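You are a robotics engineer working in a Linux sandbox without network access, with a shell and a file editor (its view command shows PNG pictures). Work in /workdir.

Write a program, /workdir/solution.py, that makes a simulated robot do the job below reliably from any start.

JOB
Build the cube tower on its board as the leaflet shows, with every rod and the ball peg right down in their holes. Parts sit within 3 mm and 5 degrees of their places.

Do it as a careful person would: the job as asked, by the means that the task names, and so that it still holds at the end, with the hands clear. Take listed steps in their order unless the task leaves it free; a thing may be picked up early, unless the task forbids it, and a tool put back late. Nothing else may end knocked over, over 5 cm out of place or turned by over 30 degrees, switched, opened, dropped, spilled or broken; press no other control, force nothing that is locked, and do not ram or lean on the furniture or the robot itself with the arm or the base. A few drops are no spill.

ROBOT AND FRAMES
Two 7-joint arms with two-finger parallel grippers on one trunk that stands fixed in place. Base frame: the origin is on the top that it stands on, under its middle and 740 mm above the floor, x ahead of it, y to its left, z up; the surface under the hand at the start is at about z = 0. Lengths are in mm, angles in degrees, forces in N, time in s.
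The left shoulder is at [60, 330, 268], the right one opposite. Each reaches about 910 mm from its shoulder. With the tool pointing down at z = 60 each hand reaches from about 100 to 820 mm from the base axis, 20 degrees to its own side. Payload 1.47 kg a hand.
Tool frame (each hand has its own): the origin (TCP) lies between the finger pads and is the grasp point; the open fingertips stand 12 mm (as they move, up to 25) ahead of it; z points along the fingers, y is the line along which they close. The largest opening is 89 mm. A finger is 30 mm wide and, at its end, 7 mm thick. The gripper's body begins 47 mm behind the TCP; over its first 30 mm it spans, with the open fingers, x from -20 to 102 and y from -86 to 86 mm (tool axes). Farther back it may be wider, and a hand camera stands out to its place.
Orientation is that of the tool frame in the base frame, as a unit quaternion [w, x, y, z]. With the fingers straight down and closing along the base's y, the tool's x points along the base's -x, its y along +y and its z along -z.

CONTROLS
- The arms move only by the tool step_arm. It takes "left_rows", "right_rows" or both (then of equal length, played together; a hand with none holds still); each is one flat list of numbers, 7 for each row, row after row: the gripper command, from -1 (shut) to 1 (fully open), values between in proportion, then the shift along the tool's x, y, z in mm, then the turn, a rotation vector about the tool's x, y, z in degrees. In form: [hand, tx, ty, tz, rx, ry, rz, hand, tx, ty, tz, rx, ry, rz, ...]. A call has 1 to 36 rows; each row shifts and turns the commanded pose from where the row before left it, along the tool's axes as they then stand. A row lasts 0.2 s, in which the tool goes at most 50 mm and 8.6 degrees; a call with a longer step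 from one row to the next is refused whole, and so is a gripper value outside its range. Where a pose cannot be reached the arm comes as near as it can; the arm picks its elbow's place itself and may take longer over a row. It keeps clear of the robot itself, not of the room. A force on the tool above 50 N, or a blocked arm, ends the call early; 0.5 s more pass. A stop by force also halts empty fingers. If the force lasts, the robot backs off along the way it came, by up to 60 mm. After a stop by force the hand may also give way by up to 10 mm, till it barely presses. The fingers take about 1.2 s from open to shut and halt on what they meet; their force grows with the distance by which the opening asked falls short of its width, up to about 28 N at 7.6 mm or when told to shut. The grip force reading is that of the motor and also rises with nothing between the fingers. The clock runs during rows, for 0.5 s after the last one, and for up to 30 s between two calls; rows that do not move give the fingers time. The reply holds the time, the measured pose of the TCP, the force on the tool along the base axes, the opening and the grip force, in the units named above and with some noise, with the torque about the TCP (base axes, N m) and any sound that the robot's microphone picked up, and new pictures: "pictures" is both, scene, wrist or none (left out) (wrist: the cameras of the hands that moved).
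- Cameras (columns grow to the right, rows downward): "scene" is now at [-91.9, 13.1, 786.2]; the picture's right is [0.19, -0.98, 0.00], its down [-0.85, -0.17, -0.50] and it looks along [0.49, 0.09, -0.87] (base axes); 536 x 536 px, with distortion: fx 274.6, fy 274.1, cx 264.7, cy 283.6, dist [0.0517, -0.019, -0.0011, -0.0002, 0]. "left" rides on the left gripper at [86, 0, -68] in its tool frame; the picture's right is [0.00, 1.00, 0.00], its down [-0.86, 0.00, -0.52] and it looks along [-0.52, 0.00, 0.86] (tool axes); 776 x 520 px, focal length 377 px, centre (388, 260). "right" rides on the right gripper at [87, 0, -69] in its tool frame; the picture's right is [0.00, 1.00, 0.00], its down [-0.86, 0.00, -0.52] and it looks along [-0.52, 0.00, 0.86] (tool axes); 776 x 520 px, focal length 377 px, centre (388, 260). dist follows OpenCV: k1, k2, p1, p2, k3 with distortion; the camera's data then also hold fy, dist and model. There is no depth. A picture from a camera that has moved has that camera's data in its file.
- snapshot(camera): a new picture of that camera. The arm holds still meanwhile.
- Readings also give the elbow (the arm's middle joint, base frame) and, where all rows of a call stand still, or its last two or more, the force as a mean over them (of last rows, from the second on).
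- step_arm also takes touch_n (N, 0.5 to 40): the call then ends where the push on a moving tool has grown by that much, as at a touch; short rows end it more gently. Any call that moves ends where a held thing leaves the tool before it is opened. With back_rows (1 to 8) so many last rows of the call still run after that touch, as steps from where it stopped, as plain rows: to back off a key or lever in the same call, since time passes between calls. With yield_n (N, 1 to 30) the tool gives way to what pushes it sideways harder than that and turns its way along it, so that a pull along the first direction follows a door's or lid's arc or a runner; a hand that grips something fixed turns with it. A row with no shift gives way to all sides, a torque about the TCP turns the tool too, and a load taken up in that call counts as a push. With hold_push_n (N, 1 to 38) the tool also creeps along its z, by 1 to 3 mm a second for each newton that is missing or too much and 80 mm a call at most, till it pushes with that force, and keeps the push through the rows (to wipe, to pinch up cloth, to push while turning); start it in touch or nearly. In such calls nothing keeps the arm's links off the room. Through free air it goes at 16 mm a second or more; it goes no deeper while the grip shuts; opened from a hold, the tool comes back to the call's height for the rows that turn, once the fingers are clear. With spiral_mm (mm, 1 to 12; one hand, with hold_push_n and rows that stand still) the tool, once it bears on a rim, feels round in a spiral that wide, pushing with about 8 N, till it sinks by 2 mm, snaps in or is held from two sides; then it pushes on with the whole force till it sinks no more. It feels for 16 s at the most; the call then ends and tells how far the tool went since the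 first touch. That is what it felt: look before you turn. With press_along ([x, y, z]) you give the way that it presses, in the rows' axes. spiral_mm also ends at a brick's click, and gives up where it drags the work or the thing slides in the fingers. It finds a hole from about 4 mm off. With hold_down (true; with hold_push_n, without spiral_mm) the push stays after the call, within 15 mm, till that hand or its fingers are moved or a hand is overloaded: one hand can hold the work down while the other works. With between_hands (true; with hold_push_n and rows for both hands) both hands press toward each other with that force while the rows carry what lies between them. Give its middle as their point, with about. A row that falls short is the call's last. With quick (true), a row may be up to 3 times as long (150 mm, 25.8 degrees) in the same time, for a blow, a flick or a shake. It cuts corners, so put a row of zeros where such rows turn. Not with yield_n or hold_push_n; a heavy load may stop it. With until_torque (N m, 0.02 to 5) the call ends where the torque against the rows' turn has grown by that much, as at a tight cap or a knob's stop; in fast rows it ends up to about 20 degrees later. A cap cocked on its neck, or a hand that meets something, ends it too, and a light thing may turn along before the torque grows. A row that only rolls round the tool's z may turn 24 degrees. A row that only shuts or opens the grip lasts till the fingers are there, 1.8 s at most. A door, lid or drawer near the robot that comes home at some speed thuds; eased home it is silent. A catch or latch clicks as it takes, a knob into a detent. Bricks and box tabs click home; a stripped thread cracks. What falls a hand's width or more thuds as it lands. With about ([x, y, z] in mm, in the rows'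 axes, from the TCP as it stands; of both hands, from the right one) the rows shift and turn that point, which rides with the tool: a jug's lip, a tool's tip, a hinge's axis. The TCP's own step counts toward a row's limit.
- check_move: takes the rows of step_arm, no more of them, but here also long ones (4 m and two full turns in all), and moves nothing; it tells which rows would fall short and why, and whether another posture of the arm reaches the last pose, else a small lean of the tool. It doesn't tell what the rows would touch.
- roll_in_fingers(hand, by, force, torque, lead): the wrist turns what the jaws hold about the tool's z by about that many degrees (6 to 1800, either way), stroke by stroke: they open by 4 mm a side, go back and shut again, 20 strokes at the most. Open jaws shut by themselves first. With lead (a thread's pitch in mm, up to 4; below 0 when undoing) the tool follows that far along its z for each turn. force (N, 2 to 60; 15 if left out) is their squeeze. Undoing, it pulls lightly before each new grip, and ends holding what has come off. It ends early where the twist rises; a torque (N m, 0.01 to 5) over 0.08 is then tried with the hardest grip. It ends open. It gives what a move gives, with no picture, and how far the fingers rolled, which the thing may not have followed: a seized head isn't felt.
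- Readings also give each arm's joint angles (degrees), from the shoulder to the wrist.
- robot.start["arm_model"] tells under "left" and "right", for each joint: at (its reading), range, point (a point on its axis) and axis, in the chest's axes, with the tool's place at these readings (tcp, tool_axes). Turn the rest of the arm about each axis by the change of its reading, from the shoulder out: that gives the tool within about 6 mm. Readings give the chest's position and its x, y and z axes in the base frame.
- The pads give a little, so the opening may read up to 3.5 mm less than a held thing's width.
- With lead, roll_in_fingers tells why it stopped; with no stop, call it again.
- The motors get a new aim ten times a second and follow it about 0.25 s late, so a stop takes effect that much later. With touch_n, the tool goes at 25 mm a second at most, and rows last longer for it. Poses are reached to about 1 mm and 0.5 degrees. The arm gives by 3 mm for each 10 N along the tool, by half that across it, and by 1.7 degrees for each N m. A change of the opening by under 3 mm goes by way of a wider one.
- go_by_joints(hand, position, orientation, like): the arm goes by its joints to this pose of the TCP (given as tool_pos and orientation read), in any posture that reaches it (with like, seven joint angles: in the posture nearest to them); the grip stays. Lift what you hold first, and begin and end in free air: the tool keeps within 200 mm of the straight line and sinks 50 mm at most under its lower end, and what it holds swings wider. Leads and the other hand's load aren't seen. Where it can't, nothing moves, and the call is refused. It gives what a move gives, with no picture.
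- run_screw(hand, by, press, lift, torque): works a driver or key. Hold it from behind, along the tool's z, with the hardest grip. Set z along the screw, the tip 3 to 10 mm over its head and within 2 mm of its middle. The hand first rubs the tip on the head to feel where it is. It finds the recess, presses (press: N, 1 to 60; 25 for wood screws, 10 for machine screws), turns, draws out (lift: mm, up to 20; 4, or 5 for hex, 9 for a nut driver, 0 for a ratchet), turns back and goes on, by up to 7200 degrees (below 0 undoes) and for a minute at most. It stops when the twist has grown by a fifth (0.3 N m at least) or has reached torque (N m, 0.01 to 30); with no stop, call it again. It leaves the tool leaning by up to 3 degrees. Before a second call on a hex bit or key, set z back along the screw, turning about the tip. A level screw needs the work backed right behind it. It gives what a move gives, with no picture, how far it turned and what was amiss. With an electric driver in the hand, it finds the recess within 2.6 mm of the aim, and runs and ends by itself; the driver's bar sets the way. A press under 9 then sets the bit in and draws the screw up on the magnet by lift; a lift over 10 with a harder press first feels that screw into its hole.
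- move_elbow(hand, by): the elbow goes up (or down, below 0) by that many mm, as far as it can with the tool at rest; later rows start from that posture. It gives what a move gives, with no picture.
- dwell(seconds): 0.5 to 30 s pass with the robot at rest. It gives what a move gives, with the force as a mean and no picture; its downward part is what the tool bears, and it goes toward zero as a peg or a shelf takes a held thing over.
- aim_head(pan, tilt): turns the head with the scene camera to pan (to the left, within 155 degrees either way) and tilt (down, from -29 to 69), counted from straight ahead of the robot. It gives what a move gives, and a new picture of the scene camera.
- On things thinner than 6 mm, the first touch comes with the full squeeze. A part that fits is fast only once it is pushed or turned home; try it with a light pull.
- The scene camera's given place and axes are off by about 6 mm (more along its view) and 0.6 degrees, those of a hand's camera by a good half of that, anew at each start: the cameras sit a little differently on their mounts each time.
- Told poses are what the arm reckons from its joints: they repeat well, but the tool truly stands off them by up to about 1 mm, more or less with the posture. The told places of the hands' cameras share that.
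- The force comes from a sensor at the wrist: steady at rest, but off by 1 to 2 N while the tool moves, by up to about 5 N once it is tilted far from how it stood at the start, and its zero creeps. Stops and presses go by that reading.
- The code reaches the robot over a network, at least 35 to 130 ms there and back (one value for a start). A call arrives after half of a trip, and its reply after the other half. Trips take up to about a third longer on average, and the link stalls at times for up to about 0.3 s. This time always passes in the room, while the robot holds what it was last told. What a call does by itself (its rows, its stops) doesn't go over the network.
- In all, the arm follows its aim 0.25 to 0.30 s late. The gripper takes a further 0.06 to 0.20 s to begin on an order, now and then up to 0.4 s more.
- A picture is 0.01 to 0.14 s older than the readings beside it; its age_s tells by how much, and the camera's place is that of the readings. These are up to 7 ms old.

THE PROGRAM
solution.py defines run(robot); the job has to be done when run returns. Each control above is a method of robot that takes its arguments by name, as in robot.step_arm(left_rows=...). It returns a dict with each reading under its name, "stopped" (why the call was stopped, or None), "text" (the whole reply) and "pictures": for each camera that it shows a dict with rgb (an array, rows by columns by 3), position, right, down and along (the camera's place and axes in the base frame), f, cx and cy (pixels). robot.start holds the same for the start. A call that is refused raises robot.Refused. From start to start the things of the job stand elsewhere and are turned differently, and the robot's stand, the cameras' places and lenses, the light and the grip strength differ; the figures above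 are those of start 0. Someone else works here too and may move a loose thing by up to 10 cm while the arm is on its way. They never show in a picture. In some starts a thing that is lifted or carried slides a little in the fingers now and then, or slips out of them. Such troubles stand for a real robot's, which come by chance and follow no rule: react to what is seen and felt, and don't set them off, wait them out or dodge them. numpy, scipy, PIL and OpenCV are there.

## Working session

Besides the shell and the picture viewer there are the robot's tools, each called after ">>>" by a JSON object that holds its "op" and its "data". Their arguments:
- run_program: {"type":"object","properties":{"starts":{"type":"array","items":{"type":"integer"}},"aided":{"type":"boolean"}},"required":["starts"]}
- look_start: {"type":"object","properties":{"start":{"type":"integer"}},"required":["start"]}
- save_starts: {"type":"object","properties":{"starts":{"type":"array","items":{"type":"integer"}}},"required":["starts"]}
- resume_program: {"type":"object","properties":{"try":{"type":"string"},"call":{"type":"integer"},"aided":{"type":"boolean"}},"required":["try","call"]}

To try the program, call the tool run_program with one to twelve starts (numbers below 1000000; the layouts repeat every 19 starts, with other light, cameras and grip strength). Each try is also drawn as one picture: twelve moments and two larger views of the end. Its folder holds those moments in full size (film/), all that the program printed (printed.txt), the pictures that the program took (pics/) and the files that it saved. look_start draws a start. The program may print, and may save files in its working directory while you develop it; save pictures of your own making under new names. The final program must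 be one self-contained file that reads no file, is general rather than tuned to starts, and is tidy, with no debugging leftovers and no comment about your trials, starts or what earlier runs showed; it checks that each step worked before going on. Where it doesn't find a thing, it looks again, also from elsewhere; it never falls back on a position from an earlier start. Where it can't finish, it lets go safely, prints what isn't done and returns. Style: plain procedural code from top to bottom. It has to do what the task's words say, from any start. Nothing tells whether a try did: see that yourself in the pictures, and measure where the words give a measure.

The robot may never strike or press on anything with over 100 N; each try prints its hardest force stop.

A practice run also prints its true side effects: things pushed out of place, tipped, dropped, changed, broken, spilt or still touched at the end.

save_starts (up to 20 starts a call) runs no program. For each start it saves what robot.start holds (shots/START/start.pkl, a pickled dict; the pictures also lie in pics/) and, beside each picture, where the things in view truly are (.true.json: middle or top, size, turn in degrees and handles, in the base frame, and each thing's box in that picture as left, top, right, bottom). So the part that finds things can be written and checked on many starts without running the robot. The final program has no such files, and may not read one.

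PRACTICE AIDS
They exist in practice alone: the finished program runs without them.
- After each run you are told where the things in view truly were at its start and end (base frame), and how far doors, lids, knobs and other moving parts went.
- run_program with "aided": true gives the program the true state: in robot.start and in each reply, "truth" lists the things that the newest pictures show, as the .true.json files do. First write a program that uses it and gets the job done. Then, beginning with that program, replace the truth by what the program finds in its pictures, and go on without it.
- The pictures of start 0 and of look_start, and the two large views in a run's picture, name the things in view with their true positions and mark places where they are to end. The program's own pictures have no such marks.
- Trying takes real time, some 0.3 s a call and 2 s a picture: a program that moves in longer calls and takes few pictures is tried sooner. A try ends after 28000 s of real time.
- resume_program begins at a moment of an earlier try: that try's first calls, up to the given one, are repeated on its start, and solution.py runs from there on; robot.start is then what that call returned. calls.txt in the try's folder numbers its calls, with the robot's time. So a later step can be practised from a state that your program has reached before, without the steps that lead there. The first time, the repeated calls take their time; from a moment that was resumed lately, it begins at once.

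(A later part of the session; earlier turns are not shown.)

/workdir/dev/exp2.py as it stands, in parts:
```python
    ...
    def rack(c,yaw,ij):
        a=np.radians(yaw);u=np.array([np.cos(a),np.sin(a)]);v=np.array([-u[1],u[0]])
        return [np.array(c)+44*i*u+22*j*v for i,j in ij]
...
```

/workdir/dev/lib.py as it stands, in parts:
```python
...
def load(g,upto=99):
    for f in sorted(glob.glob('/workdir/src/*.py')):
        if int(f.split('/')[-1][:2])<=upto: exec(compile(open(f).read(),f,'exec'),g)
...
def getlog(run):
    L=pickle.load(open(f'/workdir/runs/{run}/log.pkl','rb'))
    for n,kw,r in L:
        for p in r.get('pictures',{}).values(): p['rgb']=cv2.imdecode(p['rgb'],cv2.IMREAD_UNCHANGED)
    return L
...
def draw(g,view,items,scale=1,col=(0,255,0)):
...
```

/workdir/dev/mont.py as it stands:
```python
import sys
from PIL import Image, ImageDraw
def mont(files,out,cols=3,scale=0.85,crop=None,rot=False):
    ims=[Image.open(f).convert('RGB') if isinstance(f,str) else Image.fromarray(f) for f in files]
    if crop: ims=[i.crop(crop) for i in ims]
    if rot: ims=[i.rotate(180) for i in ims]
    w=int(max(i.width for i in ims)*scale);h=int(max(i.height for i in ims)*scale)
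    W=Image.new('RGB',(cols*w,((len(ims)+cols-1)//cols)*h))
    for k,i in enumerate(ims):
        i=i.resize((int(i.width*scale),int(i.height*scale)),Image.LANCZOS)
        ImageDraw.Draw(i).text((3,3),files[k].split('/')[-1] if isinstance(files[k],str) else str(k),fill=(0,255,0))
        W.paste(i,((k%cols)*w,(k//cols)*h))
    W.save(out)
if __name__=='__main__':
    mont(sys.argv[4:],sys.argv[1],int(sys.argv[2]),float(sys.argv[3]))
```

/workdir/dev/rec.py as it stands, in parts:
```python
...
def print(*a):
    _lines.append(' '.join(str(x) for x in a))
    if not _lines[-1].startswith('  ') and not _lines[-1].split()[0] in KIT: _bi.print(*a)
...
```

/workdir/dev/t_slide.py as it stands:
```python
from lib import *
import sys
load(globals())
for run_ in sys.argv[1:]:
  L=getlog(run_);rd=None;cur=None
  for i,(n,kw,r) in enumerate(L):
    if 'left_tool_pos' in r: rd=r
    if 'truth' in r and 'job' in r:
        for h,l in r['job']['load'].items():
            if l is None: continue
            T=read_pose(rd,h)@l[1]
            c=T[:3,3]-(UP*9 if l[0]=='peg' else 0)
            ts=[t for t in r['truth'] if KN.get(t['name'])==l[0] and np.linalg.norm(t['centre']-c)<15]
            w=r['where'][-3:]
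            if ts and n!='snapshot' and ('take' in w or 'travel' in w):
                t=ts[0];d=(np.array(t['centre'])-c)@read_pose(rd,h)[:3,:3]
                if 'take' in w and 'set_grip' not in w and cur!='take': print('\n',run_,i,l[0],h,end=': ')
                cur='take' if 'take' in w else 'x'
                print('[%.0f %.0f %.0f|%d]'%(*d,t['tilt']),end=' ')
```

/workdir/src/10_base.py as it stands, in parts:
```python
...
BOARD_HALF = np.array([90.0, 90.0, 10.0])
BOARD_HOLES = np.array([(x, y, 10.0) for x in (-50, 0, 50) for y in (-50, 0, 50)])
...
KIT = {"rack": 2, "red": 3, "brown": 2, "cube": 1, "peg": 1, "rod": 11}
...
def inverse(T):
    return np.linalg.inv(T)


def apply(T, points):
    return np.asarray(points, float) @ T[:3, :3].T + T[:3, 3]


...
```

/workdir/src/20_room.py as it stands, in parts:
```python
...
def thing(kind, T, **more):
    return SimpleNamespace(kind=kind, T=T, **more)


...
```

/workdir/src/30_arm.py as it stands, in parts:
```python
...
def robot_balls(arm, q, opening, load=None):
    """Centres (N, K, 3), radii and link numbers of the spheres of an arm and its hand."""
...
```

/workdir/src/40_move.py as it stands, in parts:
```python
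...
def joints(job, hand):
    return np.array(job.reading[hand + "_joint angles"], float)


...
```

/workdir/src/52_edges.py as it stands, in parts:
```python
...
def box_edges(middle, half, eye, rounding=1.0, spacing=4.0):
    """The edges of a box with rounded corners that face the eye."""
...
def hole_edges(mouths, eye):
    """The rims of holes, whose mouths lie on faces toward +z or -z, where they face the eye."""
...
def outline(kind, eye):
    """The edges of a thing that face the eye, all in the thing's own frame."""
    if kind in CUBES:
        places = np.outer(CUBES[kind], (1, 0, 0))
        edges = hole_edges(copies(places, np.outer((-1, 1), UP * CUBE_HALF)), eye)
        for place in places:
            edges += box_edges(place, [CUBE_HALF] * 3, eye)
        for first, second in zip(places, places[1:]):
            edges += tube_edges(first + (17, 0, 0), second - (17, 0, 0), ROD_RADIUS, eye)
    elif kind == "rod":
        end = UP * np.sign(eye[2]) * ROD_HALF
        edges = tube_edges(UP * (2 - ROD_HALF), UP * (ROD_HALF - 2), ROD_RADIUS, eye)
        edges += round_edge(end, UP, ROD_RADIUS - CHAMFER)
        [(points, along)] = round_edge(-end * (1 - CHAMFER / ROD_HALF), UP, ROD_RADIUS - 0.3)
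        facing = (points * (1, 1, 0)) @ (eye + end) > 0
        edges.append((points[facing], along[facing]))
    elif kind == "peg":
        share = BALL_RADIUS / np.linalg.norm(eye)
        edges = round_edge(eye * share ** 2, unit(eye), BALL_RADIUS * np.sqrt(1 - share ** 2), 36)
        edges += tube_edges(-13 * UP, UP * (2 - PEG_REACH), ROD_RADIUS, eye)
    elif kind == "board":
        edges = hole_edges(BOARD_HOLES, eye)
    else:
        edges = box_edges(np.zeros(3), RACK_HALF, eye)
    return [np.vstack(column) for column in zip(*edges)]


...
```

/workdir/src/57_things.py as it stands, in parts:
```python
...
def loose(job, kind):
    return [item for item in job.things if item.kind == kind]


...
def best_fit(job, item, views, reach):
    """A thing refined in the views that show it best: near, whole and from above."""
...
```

>>> {"op": "run_program", "data": {"starts": [31,32,33,35,36,37], "aided": true}}

```text
start 31: the program ran to its end; ended at 621 s after 420 calls; force stops 0; side effects: none; picture: runs/008_start31/film.png
truly, at the start (base frame, mm): silver rod middle [231.0, 203.0, 32.0], turned -68.0 degrees; silver rod middle [247.0, 162.0, 32.0], turned -68.0 degrees; silver rod middle [263.0, 121.0, 32.0], turned -68.0 degrees; silver rod middle [272.0, 219.0, 32.0], turned -68.0 degrees; brown two-cube link middle [376.0, 170.0, 14.0], turned -78.0 degrees; brown two-cube link middle [553.0, 310.0, 14.0], turned 30.0 degrees; silver rod middle [288.0, 178.0, 32.0], turned -68.0 degrees; silver rod middle [304.0, 137.0, 32.0], turned -68.0 degrees; silver rod middle [252.0, -214.0, 32.0], turned -86.0 degrees; silver rod middle [255.0, -258.0, 32.0], turned -86.0 degrees; red three-cube link middle [318.0, -426.0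, 14.0], turned 171.0 degrees; red three-cube link middle [419.0, -311.0, 14.0], turned -164.0 degrees; silver rod middle [258.0, -301.0, 32.0], turned -86.0 degrees; silver rod middle [296.0, -211.0, 32.0], turned -86.0 degrees; red three-cube link middle [502.0, 12.0, 14.0], turned -80.0 degrees; silver rod middle [299.0, -255.0, 32.0], turned -86.0 degrees
truly, at the end (base frame, mm): brown two-cube link middle [385.0, -80.0, 60.0], turned -90.0 degrees; brown two-cube link middle [285.0, -80.0, 60.0], turned -90.0 degrees; silver rod middle [335.0, -30.0, 141.0], turned -100.0 degrees; silver rod middle [284.0, -130.0, 33.0], turned -80.0 degrees; red three-cube link middle [335.0, -80.0, 168.0], turned -90.0 degrees; red three-cube link middle [335.0, -130.0, 114.0], turned 180.0 degrees; red three-cube link middle [335.0, -30.0, 114.0], turned 0.0 degrees; brown cube middle [335.0, -80.0, 222.0], turned 180.0 degrees; yellow ball peg middle [335.0, -80.0, 245.0], turned -80.0 degrees; rod rack middle [267.0, 169.0, 10.0], turned -69.0 degrees; rod rack middle [277.0, -256.0, 10.0], turned -86.0 degrees
Trying again: no ball peg within reach
real 967 s, cpu 35 s, calls 421

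start 32: the program ran to its end; ended at 589 s after 395 calls; force stops 0; side effects: none; picture: runs/008_start32/film.png
truly, at the start (base frame, mm): silver rod middle [231.0, 297.0, 32.0], turned -63.0 degrees; silver rod middle [251.0, 258.0, 32.0], turned -63.0 degrees; brown two-cube link middle [432.0, 382.0, 14.0], turned 87.0 degrees; brown two-cube link middle [539.0, 422.0, 14.0], turned 49.0 degrees; silver rod middle [271.0, 317.0, 32.0], turned -63.0 degrees; silver rod middle [290.0, 277.0, 32.0], turned -63.0 degrees; silver rod middle [274.0, -33.0, 32.0], turned -102.0 degrees; silver rod middle [264.0, -76.0, 32.0], turned -102.0 degrees; red three-cube link middle [133.0, -150.0, 14.0], turned -165.0 degrees; red three-cube link middle [496.0, -119.0, 14.0], turned 127.0 degrees; silver rod middle [255.0, -119.0, 32.0], turned -102.0 degrees; silver rod middle [317.0, -42.0, 32.0], turned -102.0 degrees; red three-cube link middle [521.0, 58.0, 14.0], turned -106.0 degrees; silver rod middle [307.0, -85.0, 32.0], turned -102.0 degrees; brown cube middle [367.0, 529.0, 14.0], turned 27.0 degrees; yellow ball peg middle [369.0, -85.0, 21.0], turned 44.0 degrees
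truly, at the end (base frame, mm): silver rod middle [336.0, 70.0, 141.0], turned -100.0 degrees; brown two-cube link middle [385.0, 120.0, 60.0], turned -90.0 degrees; brown two-cube link middle [285.0, 120.0, 60.0], turned -90.0 degrees; silver rod middle [285.0, 70.0, 33.0], turned -100.0 degrees; red three-cube link middle [336.0, 120.0, 168.0], turned -90.0 degrees; red three-cube link middle [335.0, 70.0, 114.0], turned 180.0 degrees; silver rod middle [336.0, 120.0, 195.0], turned -80.0 degrees; red three-cube link middle [336.0, 170.0, 114.0], turned 0.0 degrees; brown cube middle [336.0, 120.0, 222.0], turned 0.0 degrees; yellow ball peg middle [336.0, 120.0, 245.0], turned 63.0 degrees; rod rack middle [285.0, -80.0, 10.0], turned -102.0 degrees; rod rack middle [250.0, 307.0, 10.0], turned -64.0 degrees
Trying again: the cube is no longer where it was
real 968 s, cpu 34 s, calls 396

start 33: the program crashed; ended at 246 s after 182 calls; force stops 0; side effects: tw link6 is still touched; picture: runs/008_start33/film.png
truly, at the start (base frame, mm): silver rod middle [314.0, 159.0, 32.0], turned -100.0 degrees; silver rod middle [306.0, 116.0, 32.0], turned -100.0 degrees; silver rod middle [298.0, 72.0, 32.0], turned -100.0 degrees; silver rod middle [357.0, 151.0, 32.0], turned -100.0 degrees; brown two-cube link middle [461.0, 93.0, 14.0], turned 114.0 degrees; brown two-cube link middle [163.0, 259.0, 14.0], turned -86.0 degrees; silver rod middle [349.0, 108.0, 32.0], turned -100.0 degrees; silver rod middle [342.0, 65.0, 32.0], turned -100.0 degrees; silver rod middle [334.0, -228.0, 32.0], turned -77.0 degrees; silver rod middle [344.0, -271.0, 32.0], turned -77.0 degrees; red three-cube link middle [497.0, -151.0, 14.0], turned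 117.0 degrees; red three-cube link middle [527.0, -388.0, 14.0], turned 28.0 degrees; silver rod middle [353.0, -314.0, 32.0], turned -77.0 degrees; silver rod middle [377.0, -218.0, 32.0], turned -77.0 degrees; red three-cube link middle [133.0, -183.0, 14.0], turned -103.0 degrees; silver rod middle [387.0, -261.0, 32.0], turned -77.0 degrees
truly, at the end (base frame, mm): silver rod middle [285.0, -130.0, 33.0], turned -121.0 degrees; silver rod middle [357.0, 151.0, 32.0], turned -100.0 degrees; brown two-cube link middle [385.0, -80.0, 60.0], turned 90.0 degrees; brown two-cube link middle [162.0, 259.0, 162.0], turned -86.0 degrees; silver rod middle [349.0, 108.0, 32.0], turned -100.0 degrees; silver rod middle [285.0, -30.0, 33.0], turned -40.0 degrees; red three-cube link middle [497.0, -151.0, 14.0], turned 117.0 degrees; red three-cube link middle [527.0, -388.0, 14.0], turned 28.0 degrees; red three-cube link middle [133.0, -183.0, 14.0], turned -103.0 degrees; yellow ball peg middle [268.0, -238.0, 21.0], turned 103.0 degrees; rod rack middle [327.0, 112.0, 10.0], turned -100.0 degrees; tower board middle [335.0, -80.0, 10.0], turned -90.0 degrees
Trying again: the right arm fell short
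Not finished: the right arm fell short
real 371 s, cpu 17 s, calls 183
Traceback (most recent call last):
  File "solution.py", line 1538, in run
    try: _run(rec)
         ~~~~^^^^^
  File "solution.py", line 1500, in run
    park(job, job.busy)
    ~~~~^^^^^^^^^^^^^^^
  File "solution.py", line 529, in park
    if not go_to_any(job, hand, goals):
           ~~~~~~~~~^^^^^^^^^^^^^^^^^^
  File "solution.py", line 517, in go_to_any
    travel(job, hand, goals[rank], posture)
    ~~~~~~^^^^^^^^^^^^^^^^^^^^^^^^^^^^^^^^^
  File "solution.py", line 496, in travel
    glide(job, hand, top)
    ~~~~~^^^^^^^^^^^^^^^^
  File "solution.py", line 462, in glide
    if after_move(job, hand, piece[0], piece[-1]):
       ~~~~~~~~~~^^^^^^^^^^^^^^^^^^^^^^^^^^^^^^^^
  File "solution.py", line 443, in after_move
    raise Trouble(stop or "the %s arm fell short" % hand)
<run_path>.Trouble: the right arm fell short

start 35: the program ran to its end; ended at 618 s after 429 calls; force stops 0; side effects: none; picture: runs/008_start35/film.png
truly, at the start (base frame, mm): silver rod middle [228.0, 116.0, 32.0], turned -115.0 degrees; silver rod middle [210.0, 76.0, 32.0], turned -115.0 degrees; silver rod middle [192.0, 36.0, 32.0], turned -115.0 degrees; silver rod middle [268.0, 98.0, 32.0], turned -115.0 degrees; brown two-cube link middle [382.0, 98.0, 14.0], turned -172.0 degrees; brown two-cube link middle [589.0, 165.0, 14.0], turned -129.0 degrees; silver rod middle [250.0, 58.0, 32.0], turned -115.0 degrees; silver rod middle [232.0, 18.0, 32.0], turned -115.0 degrees; silver rod middle [186.0, -295.0, 32.0], turned -69.0 degrees; silver rod middle [202.0, -336.0, 32.0], turned -69.0 degrees; red three-cube link middle [521.0, -235.0, 14.0], turned -104.0 degrees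; red three-cube link middle [468.0, -474.0, 14.0], turned 68.0 degrees; silver rod middle [218.0, -377.0, 32.0], turned -69.0 degrees; silver rod middle [227.0, -279.0, 32.0], turned -69.0 degrees; red three-cube link middle [468.0, -81.0, 14.0], turned -106.0 degrees; silver rod middle [243.0, -320.0, 32.0], turned -69.0 degrees
truly, at the end (base frame, mm): silver rod middle [385.0, -80.0, 87.0], turned -100.0 degrees; silver rod middle [285.0, -80.0, 87.0], turned -119.0 degrees; brown two-cube link middle [385.0, -130.0, 60.0], turned 90.0 degrees; brown two-cube link middle [285.0, -130.0, 60.0], turned 90.0 degrees; red three-cube link middle [335.0, -180.0, 114.0], turned 180.0 degrees; red three-cube link middle [335.0, -130.0, 168.0], turned 90.0 degrees; silver rod middle [335.0, -130.0, 195.0], turned 0.0 degrees; red three-cube link middle [335.0, -80.0, 114.0], turned 180.0 degrees; silver rod middle [284.0, -180.0, 33.0], turned -60.0 degrees; brown cube middle [335.0, -130.0, 222.0], turned -180.0 degrees; yellow ball peg middle [335.0, -130.0, 245.0], turned 160.0 degrees; rod rack middle [230.0, 67.0, 10.0], turned -115.0 degrees; rod rack middle [223.0, -328.0, 10.0], turned -69.0 degrees
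real 1008 s, cpu 45 s, calls 430

start 36: the program ran to its end; ended at 617 s after 427 calls; force stops 0; side effects: none; picture: runs/008_start36/film.png
truly, at the start (base frame, mm): silver rod middle [284.0, 221.0, 32.0], turned -113.0 degrees; silver rod middle [267.0, 181.0, 32.0], turned -113.0 degrees; silver rod middle [250.0, 140.0, 32.0], turned -113.0 degrees; silver rod middle [325.0, 204.0, 32.0], turned -113.0 degrees; brown two-cube link middle [398.0, 102.0, 14.0], turned 78.0 degrees; brown two-cube link middle [551.0, 247.0, 14.0], turned -34.0 degrees; silver rod middle [308.0, 164.0, 32.0], turned -113.0 degrees; silver rod middle [144.0, -239.0, 32.0], turned -65.0 degrees; silver rod middle [163.0, -279.0, 32.0], turned -65.0 degrees; red three-cube link middle [379.0, -277.0, 14.0], turned 105.0 degrees; red three-cube link middle [524.0, -409.0, 14.0], turned -4.0 degrees; silver rod middle [181.0, -319.0, 32.0], turned -65.0 degrees; silver rod middle [184.0, -221.0, 32.0], turned -65.0 degrees; red three-cube link middle [446.0, -253.0, 14.0], turned -95.0 degrees; silver rod middle [203.0, -261.0, 32.0], turned -65.0 degrees; brown cube middle [410.0, 281.0, 14.0], turned -58.0 degrees
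truly, at the end (base frame, mm): silver rod middle [335.0, -80.0, 195.0], turned -140.0 degrees; silver rod middle [285.0, -130.0, 33.0], turned -120.0 degrees; brown two-cube link middle [385.0, -80.0, 60.0], turned 90.0 degrees; brown two-cube link middle [285.0, -80.0, 60.0], turned -90.0 degrees; silver rod middle [385.0, -30.0, 87.0], turned -120.0 degrees; silver rod middle [285.0, -30.0, 87.0], turned -100.0 degrees; red three-cube link middle [336.0, -30.0, 114.0], turned 180.0 degrees; red three-cube link middle [336.0, -80.0, 168.0], turned 90.0 degrees; red three-cube link middle [336.0, -130.0, 114.0], turned 180.0 degrees; brown cube middle [335.0, -80.0, 222.0], turned -180.0 degrees; yellow ball peg middle [336.0, -80.0, 245.0], turned 90.0 degrees; rod rack middle [287.0, 172.0, 10.0], turned -113.0 degrees; rod rack middle [183.0, -270.0, 10.0], turned -65.0 degrees
real 1011 s, cpu 44 s, calls 428

start 37: the program ran to its end; ended at 594 s after 397 calls; force stops 0; side effects: none; picture: runs/008_start37/film.png
truly, at the start (base frame, mm): silver rod middle [193.0, 244.0, 32.0], turned -60.0 degrees; silver rod middle [232.0, 266.0, 32.0], turned -60.0 degrees; brown two-cube link middle [420.0, 98.0, 14.0], turned 87.0 degrees; brown two-cube link middle [446.0, 257.0, 14.0], turned 175.0 degrees; silver rod middle [275.0, 190.0, 32.0], turned -60.0 degrees; silver rod middle [225.0, -258.0, 32.0], turned -62.0 degrees; silver rod middle [246.0, -297.0, 32.0], turned -62.0 degrees; red three-cube link middle [412.0, -228.0, 14.0], turned -108.0 degrees; red three-cube link middle [495.0, -355.0, 14.0], turned -14.0 degrees; silver rod middle [267.0, -336.0, 32.0], turned -62.0 degrees; silver rod middle [263.0, -237.0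, 32.0], turned -62.0 degrees; red three-cube link middle [428.0, -62.0, 14.0], turned 103.0 degrees; silver rod middle [284.0, -276.0, 32.0], turned -62.0 degrees; brown cube middle [337.0, 283.0, 14.0], turned -59.0 degrees; yellow ball peg middle [305.0, -315.0, 29.0], turned -62.0 degrees; tower board middle [285.0, -30.0, 10.0], turned -90.0 degrees
truly, at the end (base frame, mm): silver rod middle [335.0, 20.0, 87.0], turned -79.0 degrees; brown two-cube link middle [335.0, -30.0, 60.0], turned 90.0 degrees; brown two-cube link middle [235.0, -30.0, 60.0], turned 90.0 degrees; silver rod middle [235.0, 20.0, 87.0], turned -80.0 degrees; silver rod middle [235.0, -80.0, 33.0], turned -40.0 degrees; silver rod middle [235.0, -80.0, 87.0], turned -39.0 degrees; red three-cube link middle [285.0, -80.0, 114.0], turned -180.0 degrees; red three-cube link middle [285.0, -30.0, 168.0], turned 90.0 degrees; silver rod middle [285.0, -30.0, 195.0], turned -40.0 degrees; silver rod middle [335.0, -80.0, 33.0], turned -60.0 degrees; red three-cube link middle [285.0, 20.0, 114.0], turned 0.0 degrees; brown cube middle [285.0, -30.0, 222.0], turned -180.0 degrees; yellow ball peg middle [284.0, -30.0, 245.0], turned 0.0 degrees; rod rack middle [265.0, -287.0, 10.0], turned -62.0 degrees; rod rack middle [234.0, 218.0, 10.0], turned -60.0 degrees
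real 974 s, cpu 40 s, calls 398
```

```bash
cd /workdir; tail -22 runs/008_start33/lines.txt; cd dev; cat > show.py <<'E'
from lib import *
load(globals())
L=getlog(sys.argv[1]);a,b=int(sys.argv[2]),int(sys.argv[3])
for i,(n,kw,r) in list(enumerate(L))[a:b]:
    h='left' if 'left_rows' in kw else 'right' if 'right_rows' in kw else kw.get('hand')
    w='/'.join(x for x in r.get('where',[])[6:] if x not in('run','glide','swing'))
    if h and 'refused' not in r:
        print(i,r['t'],w,h,r[h+'_tool_pos'],np.round(r[h+'_joint angles']).astype(int).tolist(),r[h+'_opening'],r[h+'_force'],r['stopped'] or '',[ (k,r[k]) for k in r if 'reach' in k] or '')
    else: print(i,n,w,r.get('refused',''))
E
python3 show.py 008_start33 158 200
```

```text
      4.8 [ 0.2 -0.2  0. ]
      3.8 [ 0.3 -0.2  0.3]
      2.4 [0.5 0.  0.4]
      0.2 [ 0.  -0.2  0.1]
      -0.2 [0.  0.2 1.7]
      -0.2 [-0.6  1.5  5. ]
      -0.2 [-1.   2.4  7.1]
      -0.2 [-0.3  2.5  7. ]
      -0.2 [0.7 0.5 5.6]
      -0.2 [0.3 1.3 7.3]
   built [-0.2 -0.1  0.3] [-0.3  0.1  0. ] 0.9 1.0
brown left 0 [460.9  94.9  12.6] 202.0
   load [ 0.4 -0.3 -0.7] [ 0.  -0.8  0.3] [np.float64(0.89), np.float64(0.89), np.float64(0.36)]
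   seat [-0.6  0.3] 0.98 1.0
   seat [0.4 0.3] 0.98 1.0
      -1.2 [0.2 0.  2.8]
      -1.3 [-0.5  0.1  5.2]
      -1.3 [-0.3  0.3  6.9]
   built [-0.2  0.3 -0.6] [ 0.5 -0.3 -0.1] 0.96 1.0
brown right 24 [162.8 258.4  13.5] 228.7
Trying again: the right arm fell short
Not finished: the right arm fell short
158 210.7 take/set_grip left [461.1, 92.8, 29.2] [30, 19, 0, 129, -1, 32, -35] 9.5 [0.0, 0.0, 0.7]  
159 212.1 take left [460.7, 93.0, 44.4] [30, 17, 1, 129, 0, 34, -35] 9.5 [0.2, 0.1, -0.6]  
160 213.5 take left [460.1, 92.9, 86.9] [30, 11, 1, 128, 0, 41, -35] 9.5 [-0.2, 0.1, -0.8]  
161 214.6 put_in/travel left [460.5, 92.9, 103.7] [30, 10, 1, 128, 0, 43, -35] 9.5 [-0.1, -0.1, -0.3]  
162 215.9 put_in/travel left [383.5, -81.7, 103.6] [51, 19, 0, 114, 0, 47, -38] 9.5 [-0.2, -0.3, -0.2]  
163 snapshot put_in/hand_view 
164 217.1 put_in/lower left [384.6, -81.1, 94.0] [52, 20, 0, 114, -1, 46, -38] 9.5 [-0.1, 0.3, -0.1]  
165 219.7 put_in/lower left [384.9, -80.7, 74.9] [51, 22, 0, 115, -1, 43, -38] 9.5 [0.1, 0.3, 2.7]  
166 220.7 put_in/lower left [385.4, -80.7, 74.8] [51, 22, 0, 115, -1, 43, -38] 9.5 [-0.6, 0.4, 5.1]  
167 221.7 put_in/lower left [385.4, -80.9, 74.8] [51, 22, 0, 115, -1, 43, -38] 9.5 [-0.4, 0.6, 6.8]  
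168 223.6 put_in/set_grip left [385.3, -80.8, 74.9] [51, 22, 1, 115, -1, 43, -38] 25.5 [-0.2, 0.4, 0.0]  
169 225.4 put_in left [384.7, -80.6, 120.7] [51, 18, 1, 113, -1, 50, -37] 25.5 [-0.1, 0.0, 0.0]  
170 snapshot confirm/hand_view 
171 228.7 take_turn/park/go_to_any/travel left [350.3, 344.4, 339.7] [-3, -37, 0, 131, 0, 86, -3] 25.5 [0.0, 0.0, 0.2]  
172 231.3 take/travel right [619.2, -153.4, 276.6] [-1, 4, 23, 115, -33, 38, -95] 25.5 [0.3, 0.7, 0.1]  
173 233.4 take/travel right [163.3, 253.0, 90.3] [20, 45, 62, 116, -65, 30, -155] 25.5 [-0.8, -0.4, -0.6]  
174 snapshot take/hand_view 
175 234.6 take right [163.5, 254.2, 85.1] [20, 45, 61, 116, -65, 29, -154] 25.5 [-0.5, -0.4, -0.5]  
176 237.6 take right [163.2, 253.8, 31.7] [26, 50, 53, 114, -74, 25, -148] 25.5 [-0.2, -0.5, -0.4]  
177 239.2 take/set_grip right [163.2, 253.8, 31.8] [26, 50, 53, 114, -73, 25, -148] 9.5 [0.0, -0.4, -0.2]  
178 240.6 take right [162.8, 253.3, 47.6] [24, 48, 55, 115, -71, 26, -150] 9.5 [-0.6, -0.2, -1.0]  
179 242.1 take right [163.1, 253.4, 90.2] [20, 45, 61, 116, -64, 30, -154] 9.5 [-0.4, -1.0, -0.7]  
180 243.9 put_in/travel right [162.5, 253.5, 180.7] [11, 39, 75, 114, -52, 39, -162] 9.5 [-0.6, -0.3, -1.2]  [('right hand out of reach, approached as far as the arm can', 'row 4 (row 4: the arm would meet the other arm; short by 6.0 mm and 0.0 degrees)')]
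181 244.7 back_off right [162.8, 253.7, 180.3] [11, 39, 75, 114, -52, 39, -162] 9.5 [-0.5, -0.8, -1.0]  [('right hand out of reach, approached as far as the arm can', 'row 1 (row 1: the arm would meet the other arm; short by 10.0 mm and 0.0 degrees)')]
182 246.1 go_to_any/travel right [162.8, 253.7, 180.3] [11, 39, 75, 114, -52, 39, -162] 9.5 [-0.5, -0.5, -1.3]  [('right hand out of reach, approached as far as the arm can', 'row 1 (row 1: the arm would meet the other arm; short by 23.0 mm and 0.0 degrees)')]
```

View /workdir/runs/008_start33/film.png

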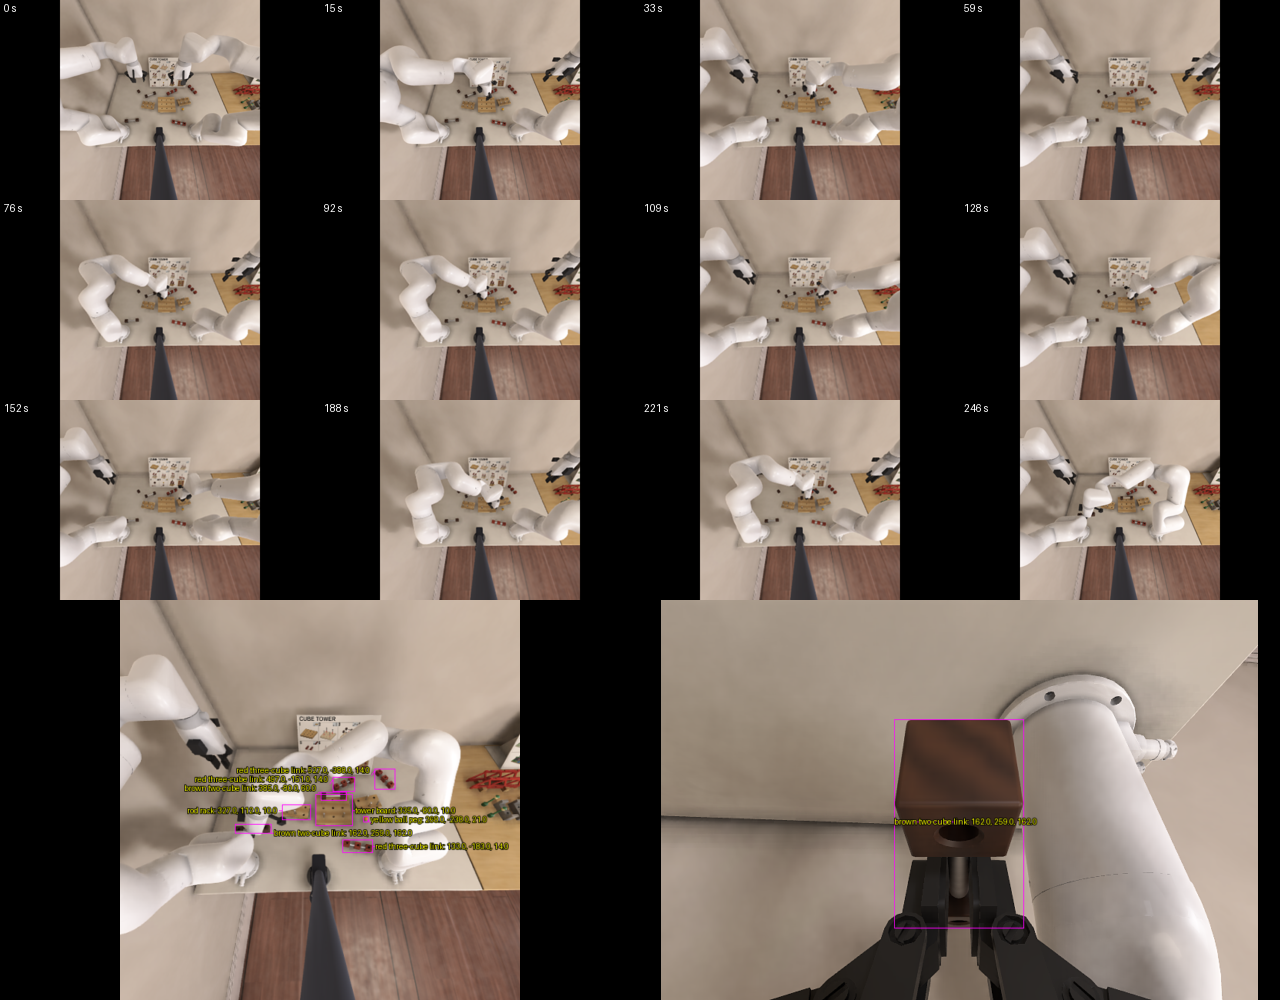

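```bash
cd /workdir/dev; cat >> lib.py <<'E'
def jobat(g,L,i):
    """Rebuilds the job as it was after call i."""
    from types import SimpleNamespace as NS
    st=L[i][2]['job'];rd=[r for n,kw,r in L[:i+1] if 'left_tool_pos' in r][-1]
    job=NS(robot=None,reading=rd,things=[g['thing'](k,T.copy()) for k,T in st['things']],built=[g['thing'](k,T.copy()) for k,T in st['built']],unseen=[],busy=st.get('busy'),wall=st['wall'],arm={h:g['new_arm'](L[0][2],h) for h in g['HANDS']})
    job.board=[t for t in job.things if t.kind=='board'][0]
    for h,a in job.arm.items():
        a.camera_fix=st['fix'][h];a.aim=g['read_pose'](rd,h);a.opening=st['opening'][h] if 'opening' in st else rd[h+'_opening']
        a.load=st['load'][h] and g['thing'](*st['load'][h])
    racks=[t for t in job.things if t.kind=='rack']
    for t in job.things:
        if t.kind=='rod' and racks:
            t.rack=min(racks,key=lambda r:g['distance'](r.T,t.T));t.hole=int(np.linalg.norm(g['apply'](t.rack.T,g['RACK_HOLES'])-t.T[:3,3],axis=1).argmin())
    job.slots=g['slots_of'](job)[len(job.built):]
    return job
def viewat(g,L,i,hand=None):
    rd=[r for n,kw,r in L[:i+1] if 'left_tool_pos' in r][-1];r=L[i][2]
    hand=hand or list(r['pictures'])[0]
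    return g['new_view'](r['pictures'][hand],r['job']['fix'][hand],g['read_pose'](rd,hand),rd[hand+'_opening'])
E
cat > t_33.py <<'E'
from lib import *
load(globals())
L=getlog('008_start33')
for i in (176,179,180):
    job=jobat(globals(),L,i);a=job.arm['right']
    c,r,n=robot_balls(a,joints(job,'right')[None],10.)
    c2,r2,n2=robot_balls(job.arm['left'],joints(job,'left')[None],25.)
    D=np.linalg.norm(c[0][:,None]-c2[0],axis=-1)-r[:,None]-r2
    for k in np.argsort(D.ravel())[:4]:
        p,q=np.unravel_index(k,D.shape);print(i,D[p,q].round(1),'link',n[p],apply(inverse(a.aim),c[0][p]).round(),r[p],'other',n2[q],c2[0][q].round(),r2[q])
E
python3 t_33.py; grep -n -B3 -A12 "Trying" ../runs/008_start31/lines.txt | cut -c1-150; python3 t_slide.py 008_start3{1,2,3,5,6,7} | grep -E '\[[^]]*(-[3-9]|[ [][3-9]|[0-9][0-9])[^]]*\]' | cut -c1-150
```

```text
176 48.5 link 7 [ -5.  32. -40.] 16.0 other 1 [ 60. 330.  58.] 52.0
176 51.9 link 6 [   0.   -0. -192.] 47.0 other 2 [ 63. 260. 268.] 50.0
176 52.5 link 6 [   0.   -0. -247.] 50.0 other 2 [ 63. 260. 268.] 50.0
176 54.9 link 7 [ -6.  19. -30.] 13.0 other 1 [ 60. 330.  58.] 52.0
179 34.9 link 7 [  -0.    0. -150.] 46.0 other 2 [ 63. 260. 268.] 50.0
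179 38.7 link 6 [   0.   -0. -192.] 47.0 other 2 [ 63. 260. 268.] 50.0
179 39.2 link 7 [  -0.   18. -108.] 38.0 other 2 [ 63. 260. 268.] 50.0
179 49.6 link 7 [ -5.  32. -40.] 16.0 other 1 [ 60. 330. 128.] 50.0
180 3.1 link 7 [  0.  35. -72.] 27.0 other 2 [ 63. 260. 268.] 50.0
180 12.0 link 7 [   0.   18. -108.] 38.0 other 2 [ 63. 260. 268.] 50.0
180 20.6 link 7 [ -5.  32. -40.] 16.0 other 2 [ 63. 260. 268.] 50.0
180 26.0 link 7 [  5.  32. -40.] 16.0 other 2 [ 63. 260. 268.] 50.0
147-      -2.1 [0.  0.  4.3]
148-      -2.4 [0.2 0.2 6.9]
149-   built [-1.3  0.8 -2.3] [-0.6 -0.2 -0.4] 0.97 1.0
150:Trying again: no ball peg within reach
151-peg left 0 [ 302.1 -298.    37.2] 588.2
152-   load [-0.  -0.2 -4.9] [-0.3  0.   0. ] [np.float64(0.25), np.float64(0.33), np.float64(0.17)]
153-   seat [-1.1 -0. ] 0.91 1.0
154-      -1.7 [0.2 0.1 2.4]
155-      -1.9 [0.1 0.  3.9]
156-      -1.8 [0.1 0.1 5. ]
157-      -2.0 [ 0.1 -0.1  6.8]
158-   built [-1.3 -0.4 -1.7] [ 0. -0.  0.] 0.67 1.0
 008_start31 165 rod left: [1 0 -2|0] [1 0 -3|0] [2 0 -2|0] 
 008_start31 189 rod left: [1 -0 -3|0] [1 -0 -3|0] [1 1 -3|0] [2 -0 -3|0] [2 0 -3|0] 
 008_start31 289 rod left: [1 0 -3|0] [1 -0 -3|0] [1 0 -3|0] [1 0 -3|0] 
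 008_start31 345 rod left: [1 1 -3|0] [2 0 -3|0] [1 -0 -2|0] [1 0 -2|0] 
 008_start35 74 rod right: [0 -0 -3|0] [1 -0 -3|0] [0 -0 -2|0] 
 008_start35 377 rod left: [0 -0 -2|0] [0 -1 -2|0] [0 -0 -2|0] [-0 -0 -2|27] [0 0 -1|0] 
```

```bash
cd /workdir/dev; cat > t_known.py <<'E'
from lib import *
from collections import Counter
load(globals())
for run_ in sys.argv[1:]:
  L=getlog(run_);last=None;print(run_)
  for i,(n,kw,r) in enumerate(L):
    if 'job' in r:
        j=r['job'];c=Counter(k for k,T in j['things']+j['built']+[l for l in j['load'].values() if l])
        lack={k:KIT[k]-c[k] for k in KIT if KIT[k]!=c[k]}
        if lack!=last and 'confirm' not in r['where'] and not ('put_in' in r['where'] and not any(j['load'].values())):
            if i>20: print('  ',i,r['where'][-4:],lack)
            last=lack
E
python3 t_known.py 008_start3{1,2,3,5,6,7}; grep -h -E "load|built" ../runs/008_start3*/lines.txt | sed 's/np.float64//g' | awk '/built/{ if ($(NF-1)<0.72) print }'; grep -h seat ../runs/008_start3*/lines.txt | awk '{ if ($(NF-1)<0.75) print }'; grep -h -A1 ^peg ../runs/008_start3*/lines.txt | sed 's/np.float64//g'
```

```text
008_start31
   38 ['fill', 'take', 'set_grip', 'glide'] {}
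   326 ['run', 'fill', 'take', 'glide'] {'peg': 1}
   399 ['park', 'go_to_any', 'travel', 'swing'] {}
008_start32
   38 ['fill', 'take', 'set_grip', 'glide'] {}
   352 ['fill', 'back_off', 'set_grip', 'glide'] {'cube': 1}
   355 ['fill', 'take', 'set_grip', 'glide'] {}
008_start33
   38 ['park', 'go_to_any', 'travel', 'swing'] {}
008_start35
   38 ['park', 'go_to_any', 'travel', 'swing'] {}
008_start36
   38 ['park', 'go_to_any', 'travel', 'swing'] {}
008_start37
   38 ['fill', 'take', 'set_grip', 'glide'] {}
   built [-1.3 -0.4 -1.7] [ 0. -0.  0.] 0.67 1.0
   built [ 0.  -0.7 -1.2] [ 0.  0. -0.] 0.58 1.0
   built [-0.3 -0.3 -1.9] [-0.  0.  0.] 0.67 1.0
   seat [-1.6 -1.9] 0.71 1.0
   seat [-1.6 -0.2] 0.73 0.75
   seat [-1.  -0.3] 0.74 0.95
   seat [ 1.2 -0.3] 0.63 1.0
   seat [-0.3 -0.2] 0.72 0.94
   seat [-1.6 -0.5] 0.73 1.0
   seat [-1.2  1.2] 0.72 0.74
   seat [ 0.4 -0.4] 0.56 1.0
   seat [-2.5  1.4] 0.58 0.87
   seat [-0.4  0.3] 0.64 1.0
   seat [0.6 0.2] 0.73 1.0
   seat [-1.5 -0.2] 0.67 0.92
   seat [-1.   0.9] 0.61 1.0
   seat [-0.9 -0.7] 0.72 0.9
   seat [-0.5  1.3] 0.59 0.88
   seat [-0.  1.] 0.7 1.0
   seat [ 0.  -0.4] 0.62 1.0
   seat [0.5 0.4] 0.58 0.41
   seat [ 0.1 -0.3] 0.72 0.47
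   seat [0.2 0.9] 0.63 0.77
   seat [0.3 0.3] 0.72 0.63
   seat [ 1.  -0.2] 0.66 1.0
   seat [0.4 0.3] 0.71 0.87
   seat [ 0.3 -0.8] 0.74 1.0
peg left 0 [ 302.1 -298.    37.2] 588.2
   load [-0.  -0.2 -4.9] [-0.3  0.   0. ] [(0.25), (0.33), (0.17)]
--
peg right 0 [369.5 -86.5  27.7] 559.1
   load [0.  0.1 0. ] [ 0.1 -0.  -0. ] [(0.25), (0.17), (0.0)]
--
peg right 0 [ 346.2 -336.2   29.8] 587.7
   load [-0.   0.1  0. ] [ 0.1  0.  -0. ] [(0.33), (0.17), (0.0)]
--
peg right 0 [ 365.8 -435.4   28.6] 588.2
   load [-0.  -0.1  0. ] [-0.1  0.   0. ] [(0.33), (0.08), (0.0)]
--
peg right 12 [ 304.3 -315.    38.1] 565.9
   load [-0.  -0.  -1.2] [-0.1  0.   0. ] [(0.67), (0.42), (0.25)]
```

```bash
cd /workdir/dev; cat mont.py; cat > t_v.py <<'E'
from lib import *
load(globals())
G=globals()
ims=[]
L=getlog('008_start31')
snaps=[i for i,(n,kw,r) in enumerate(L) if n=='snapshot']
i=max(s for s in snaps if s<326);job=jobat(G,L,i);v=viewat(G,L,i)
ims.append(draw(G,v,job.things))
peg=loose(job,'peg')[0];f=best_fit(job,peg,[v],4);print(f.support,f.share,peg.T[:3,3],f.T[:3,3])
def held(L,kind,k=0):
    i=[s for s,(n,kw,r) in enumerate(L) if n=='snapshot' and 'put_in' in r['where'] and any(l and l[0]==kind for l in r['job']['load'].values())][k]
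    job=jobat(G,L,i);v=viewat(G,L,i);l=job.arm[job.busy].load
    return draw(G,v,[thing(kind,v.tool@l.T)])
ims+= [held(L,'peg'),held(L,'rod',5),held(L,'cube'),held(L,'brown'),held(L,'red')]
cv2.imwrite('../v/a.png',np.vstack([np.hstack(ims[k:k+2]) for k in (0,2,4)])[...,::-1])
E
python3 t_v.py
```

```text
import sys
from PIL import Image, ImageDraw
def mont(files,out,cols=3,scale=0.85,crop=None,rot=False):
    ims=[Image.open(f).convert('RGB') if isinstance(f,str) else Image.fromarray(f) for f in files]
    if crop: ims=[i.crop(crop) for i in ims]
    if rot: ims=[i.rotate(180) for i in ims]
    w=int(max(i.width for i in ims)*scale);h=int(max(i.height for i in ims)*scale)
    W=Image.new('RGB',(cols*w,((len(ims)+cols-1)//cols)*h))
    for k,i in enumerate(ims):
        i=i.resize((int(i.width*scale),int(i.height*scale)),Image.LANCZOS)
        ImageDraw.Draw(i).text((3,3),files[k].split('/')[-1] if isinstance(files[k],str) else str(k),fill=(0,255,0))
        W.paste(i,((k%cols)*w,(k//cols)*h))
    W.save(out)
if __name__=='__main__':
    mont(sys.argv[4:],sys.argv[1],int(sys.argv[2]),float(sys.argv[3]))Traceback (most recent call last):
  File "/workdir/dev/t_v.py", line 8, in <module>
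    ims.append(draw(G,v,job.things))
               ~~~~^^^^^^^^^^^^^^^^
  File "/workdir/dev/lib.py", line 26, in draw
    P=g['apply'](it.T,g['outline'](it.kind,g['apply'](g['inverse'](it.T),view.T[:3,3]))[0])
                      ~~~~~~~~~~~~~~~~~~~~~~~~~~~~~~~~~~~~~~~~~~~~~~~~~~~~~~~~~~~~~~~~~^^^
IndexError: list index out of range
```

View /workdir/v/a.png

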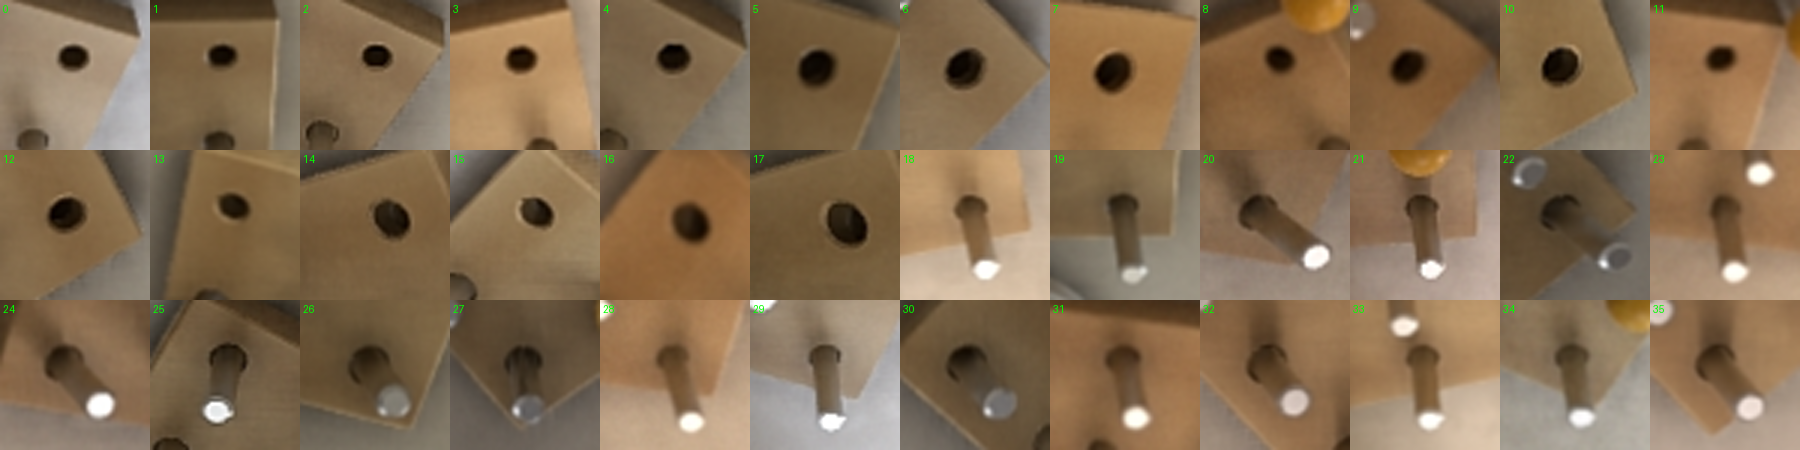

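```bash
cd /workdir; python3 - <<'E'
p='src/52_edges.py';s=open(p).read()
s=s.replace('''        edges = hole_edges(BOARD_HOLES, eye)
''','''        edges = hole_edges(BOARD_HOLES, eye) + box_edges(np.zeros(3), BOARD_HALF, eye, spacing=12)
''')
open(p,'w').write(s)
E
cd dev; python3 t_v.py
```

```text
0.3333333333333333 1.0 [ 301.09113906 -298.93894504   37.46336382] [ 301.9571422  -298.93523477   37.44677342]
```

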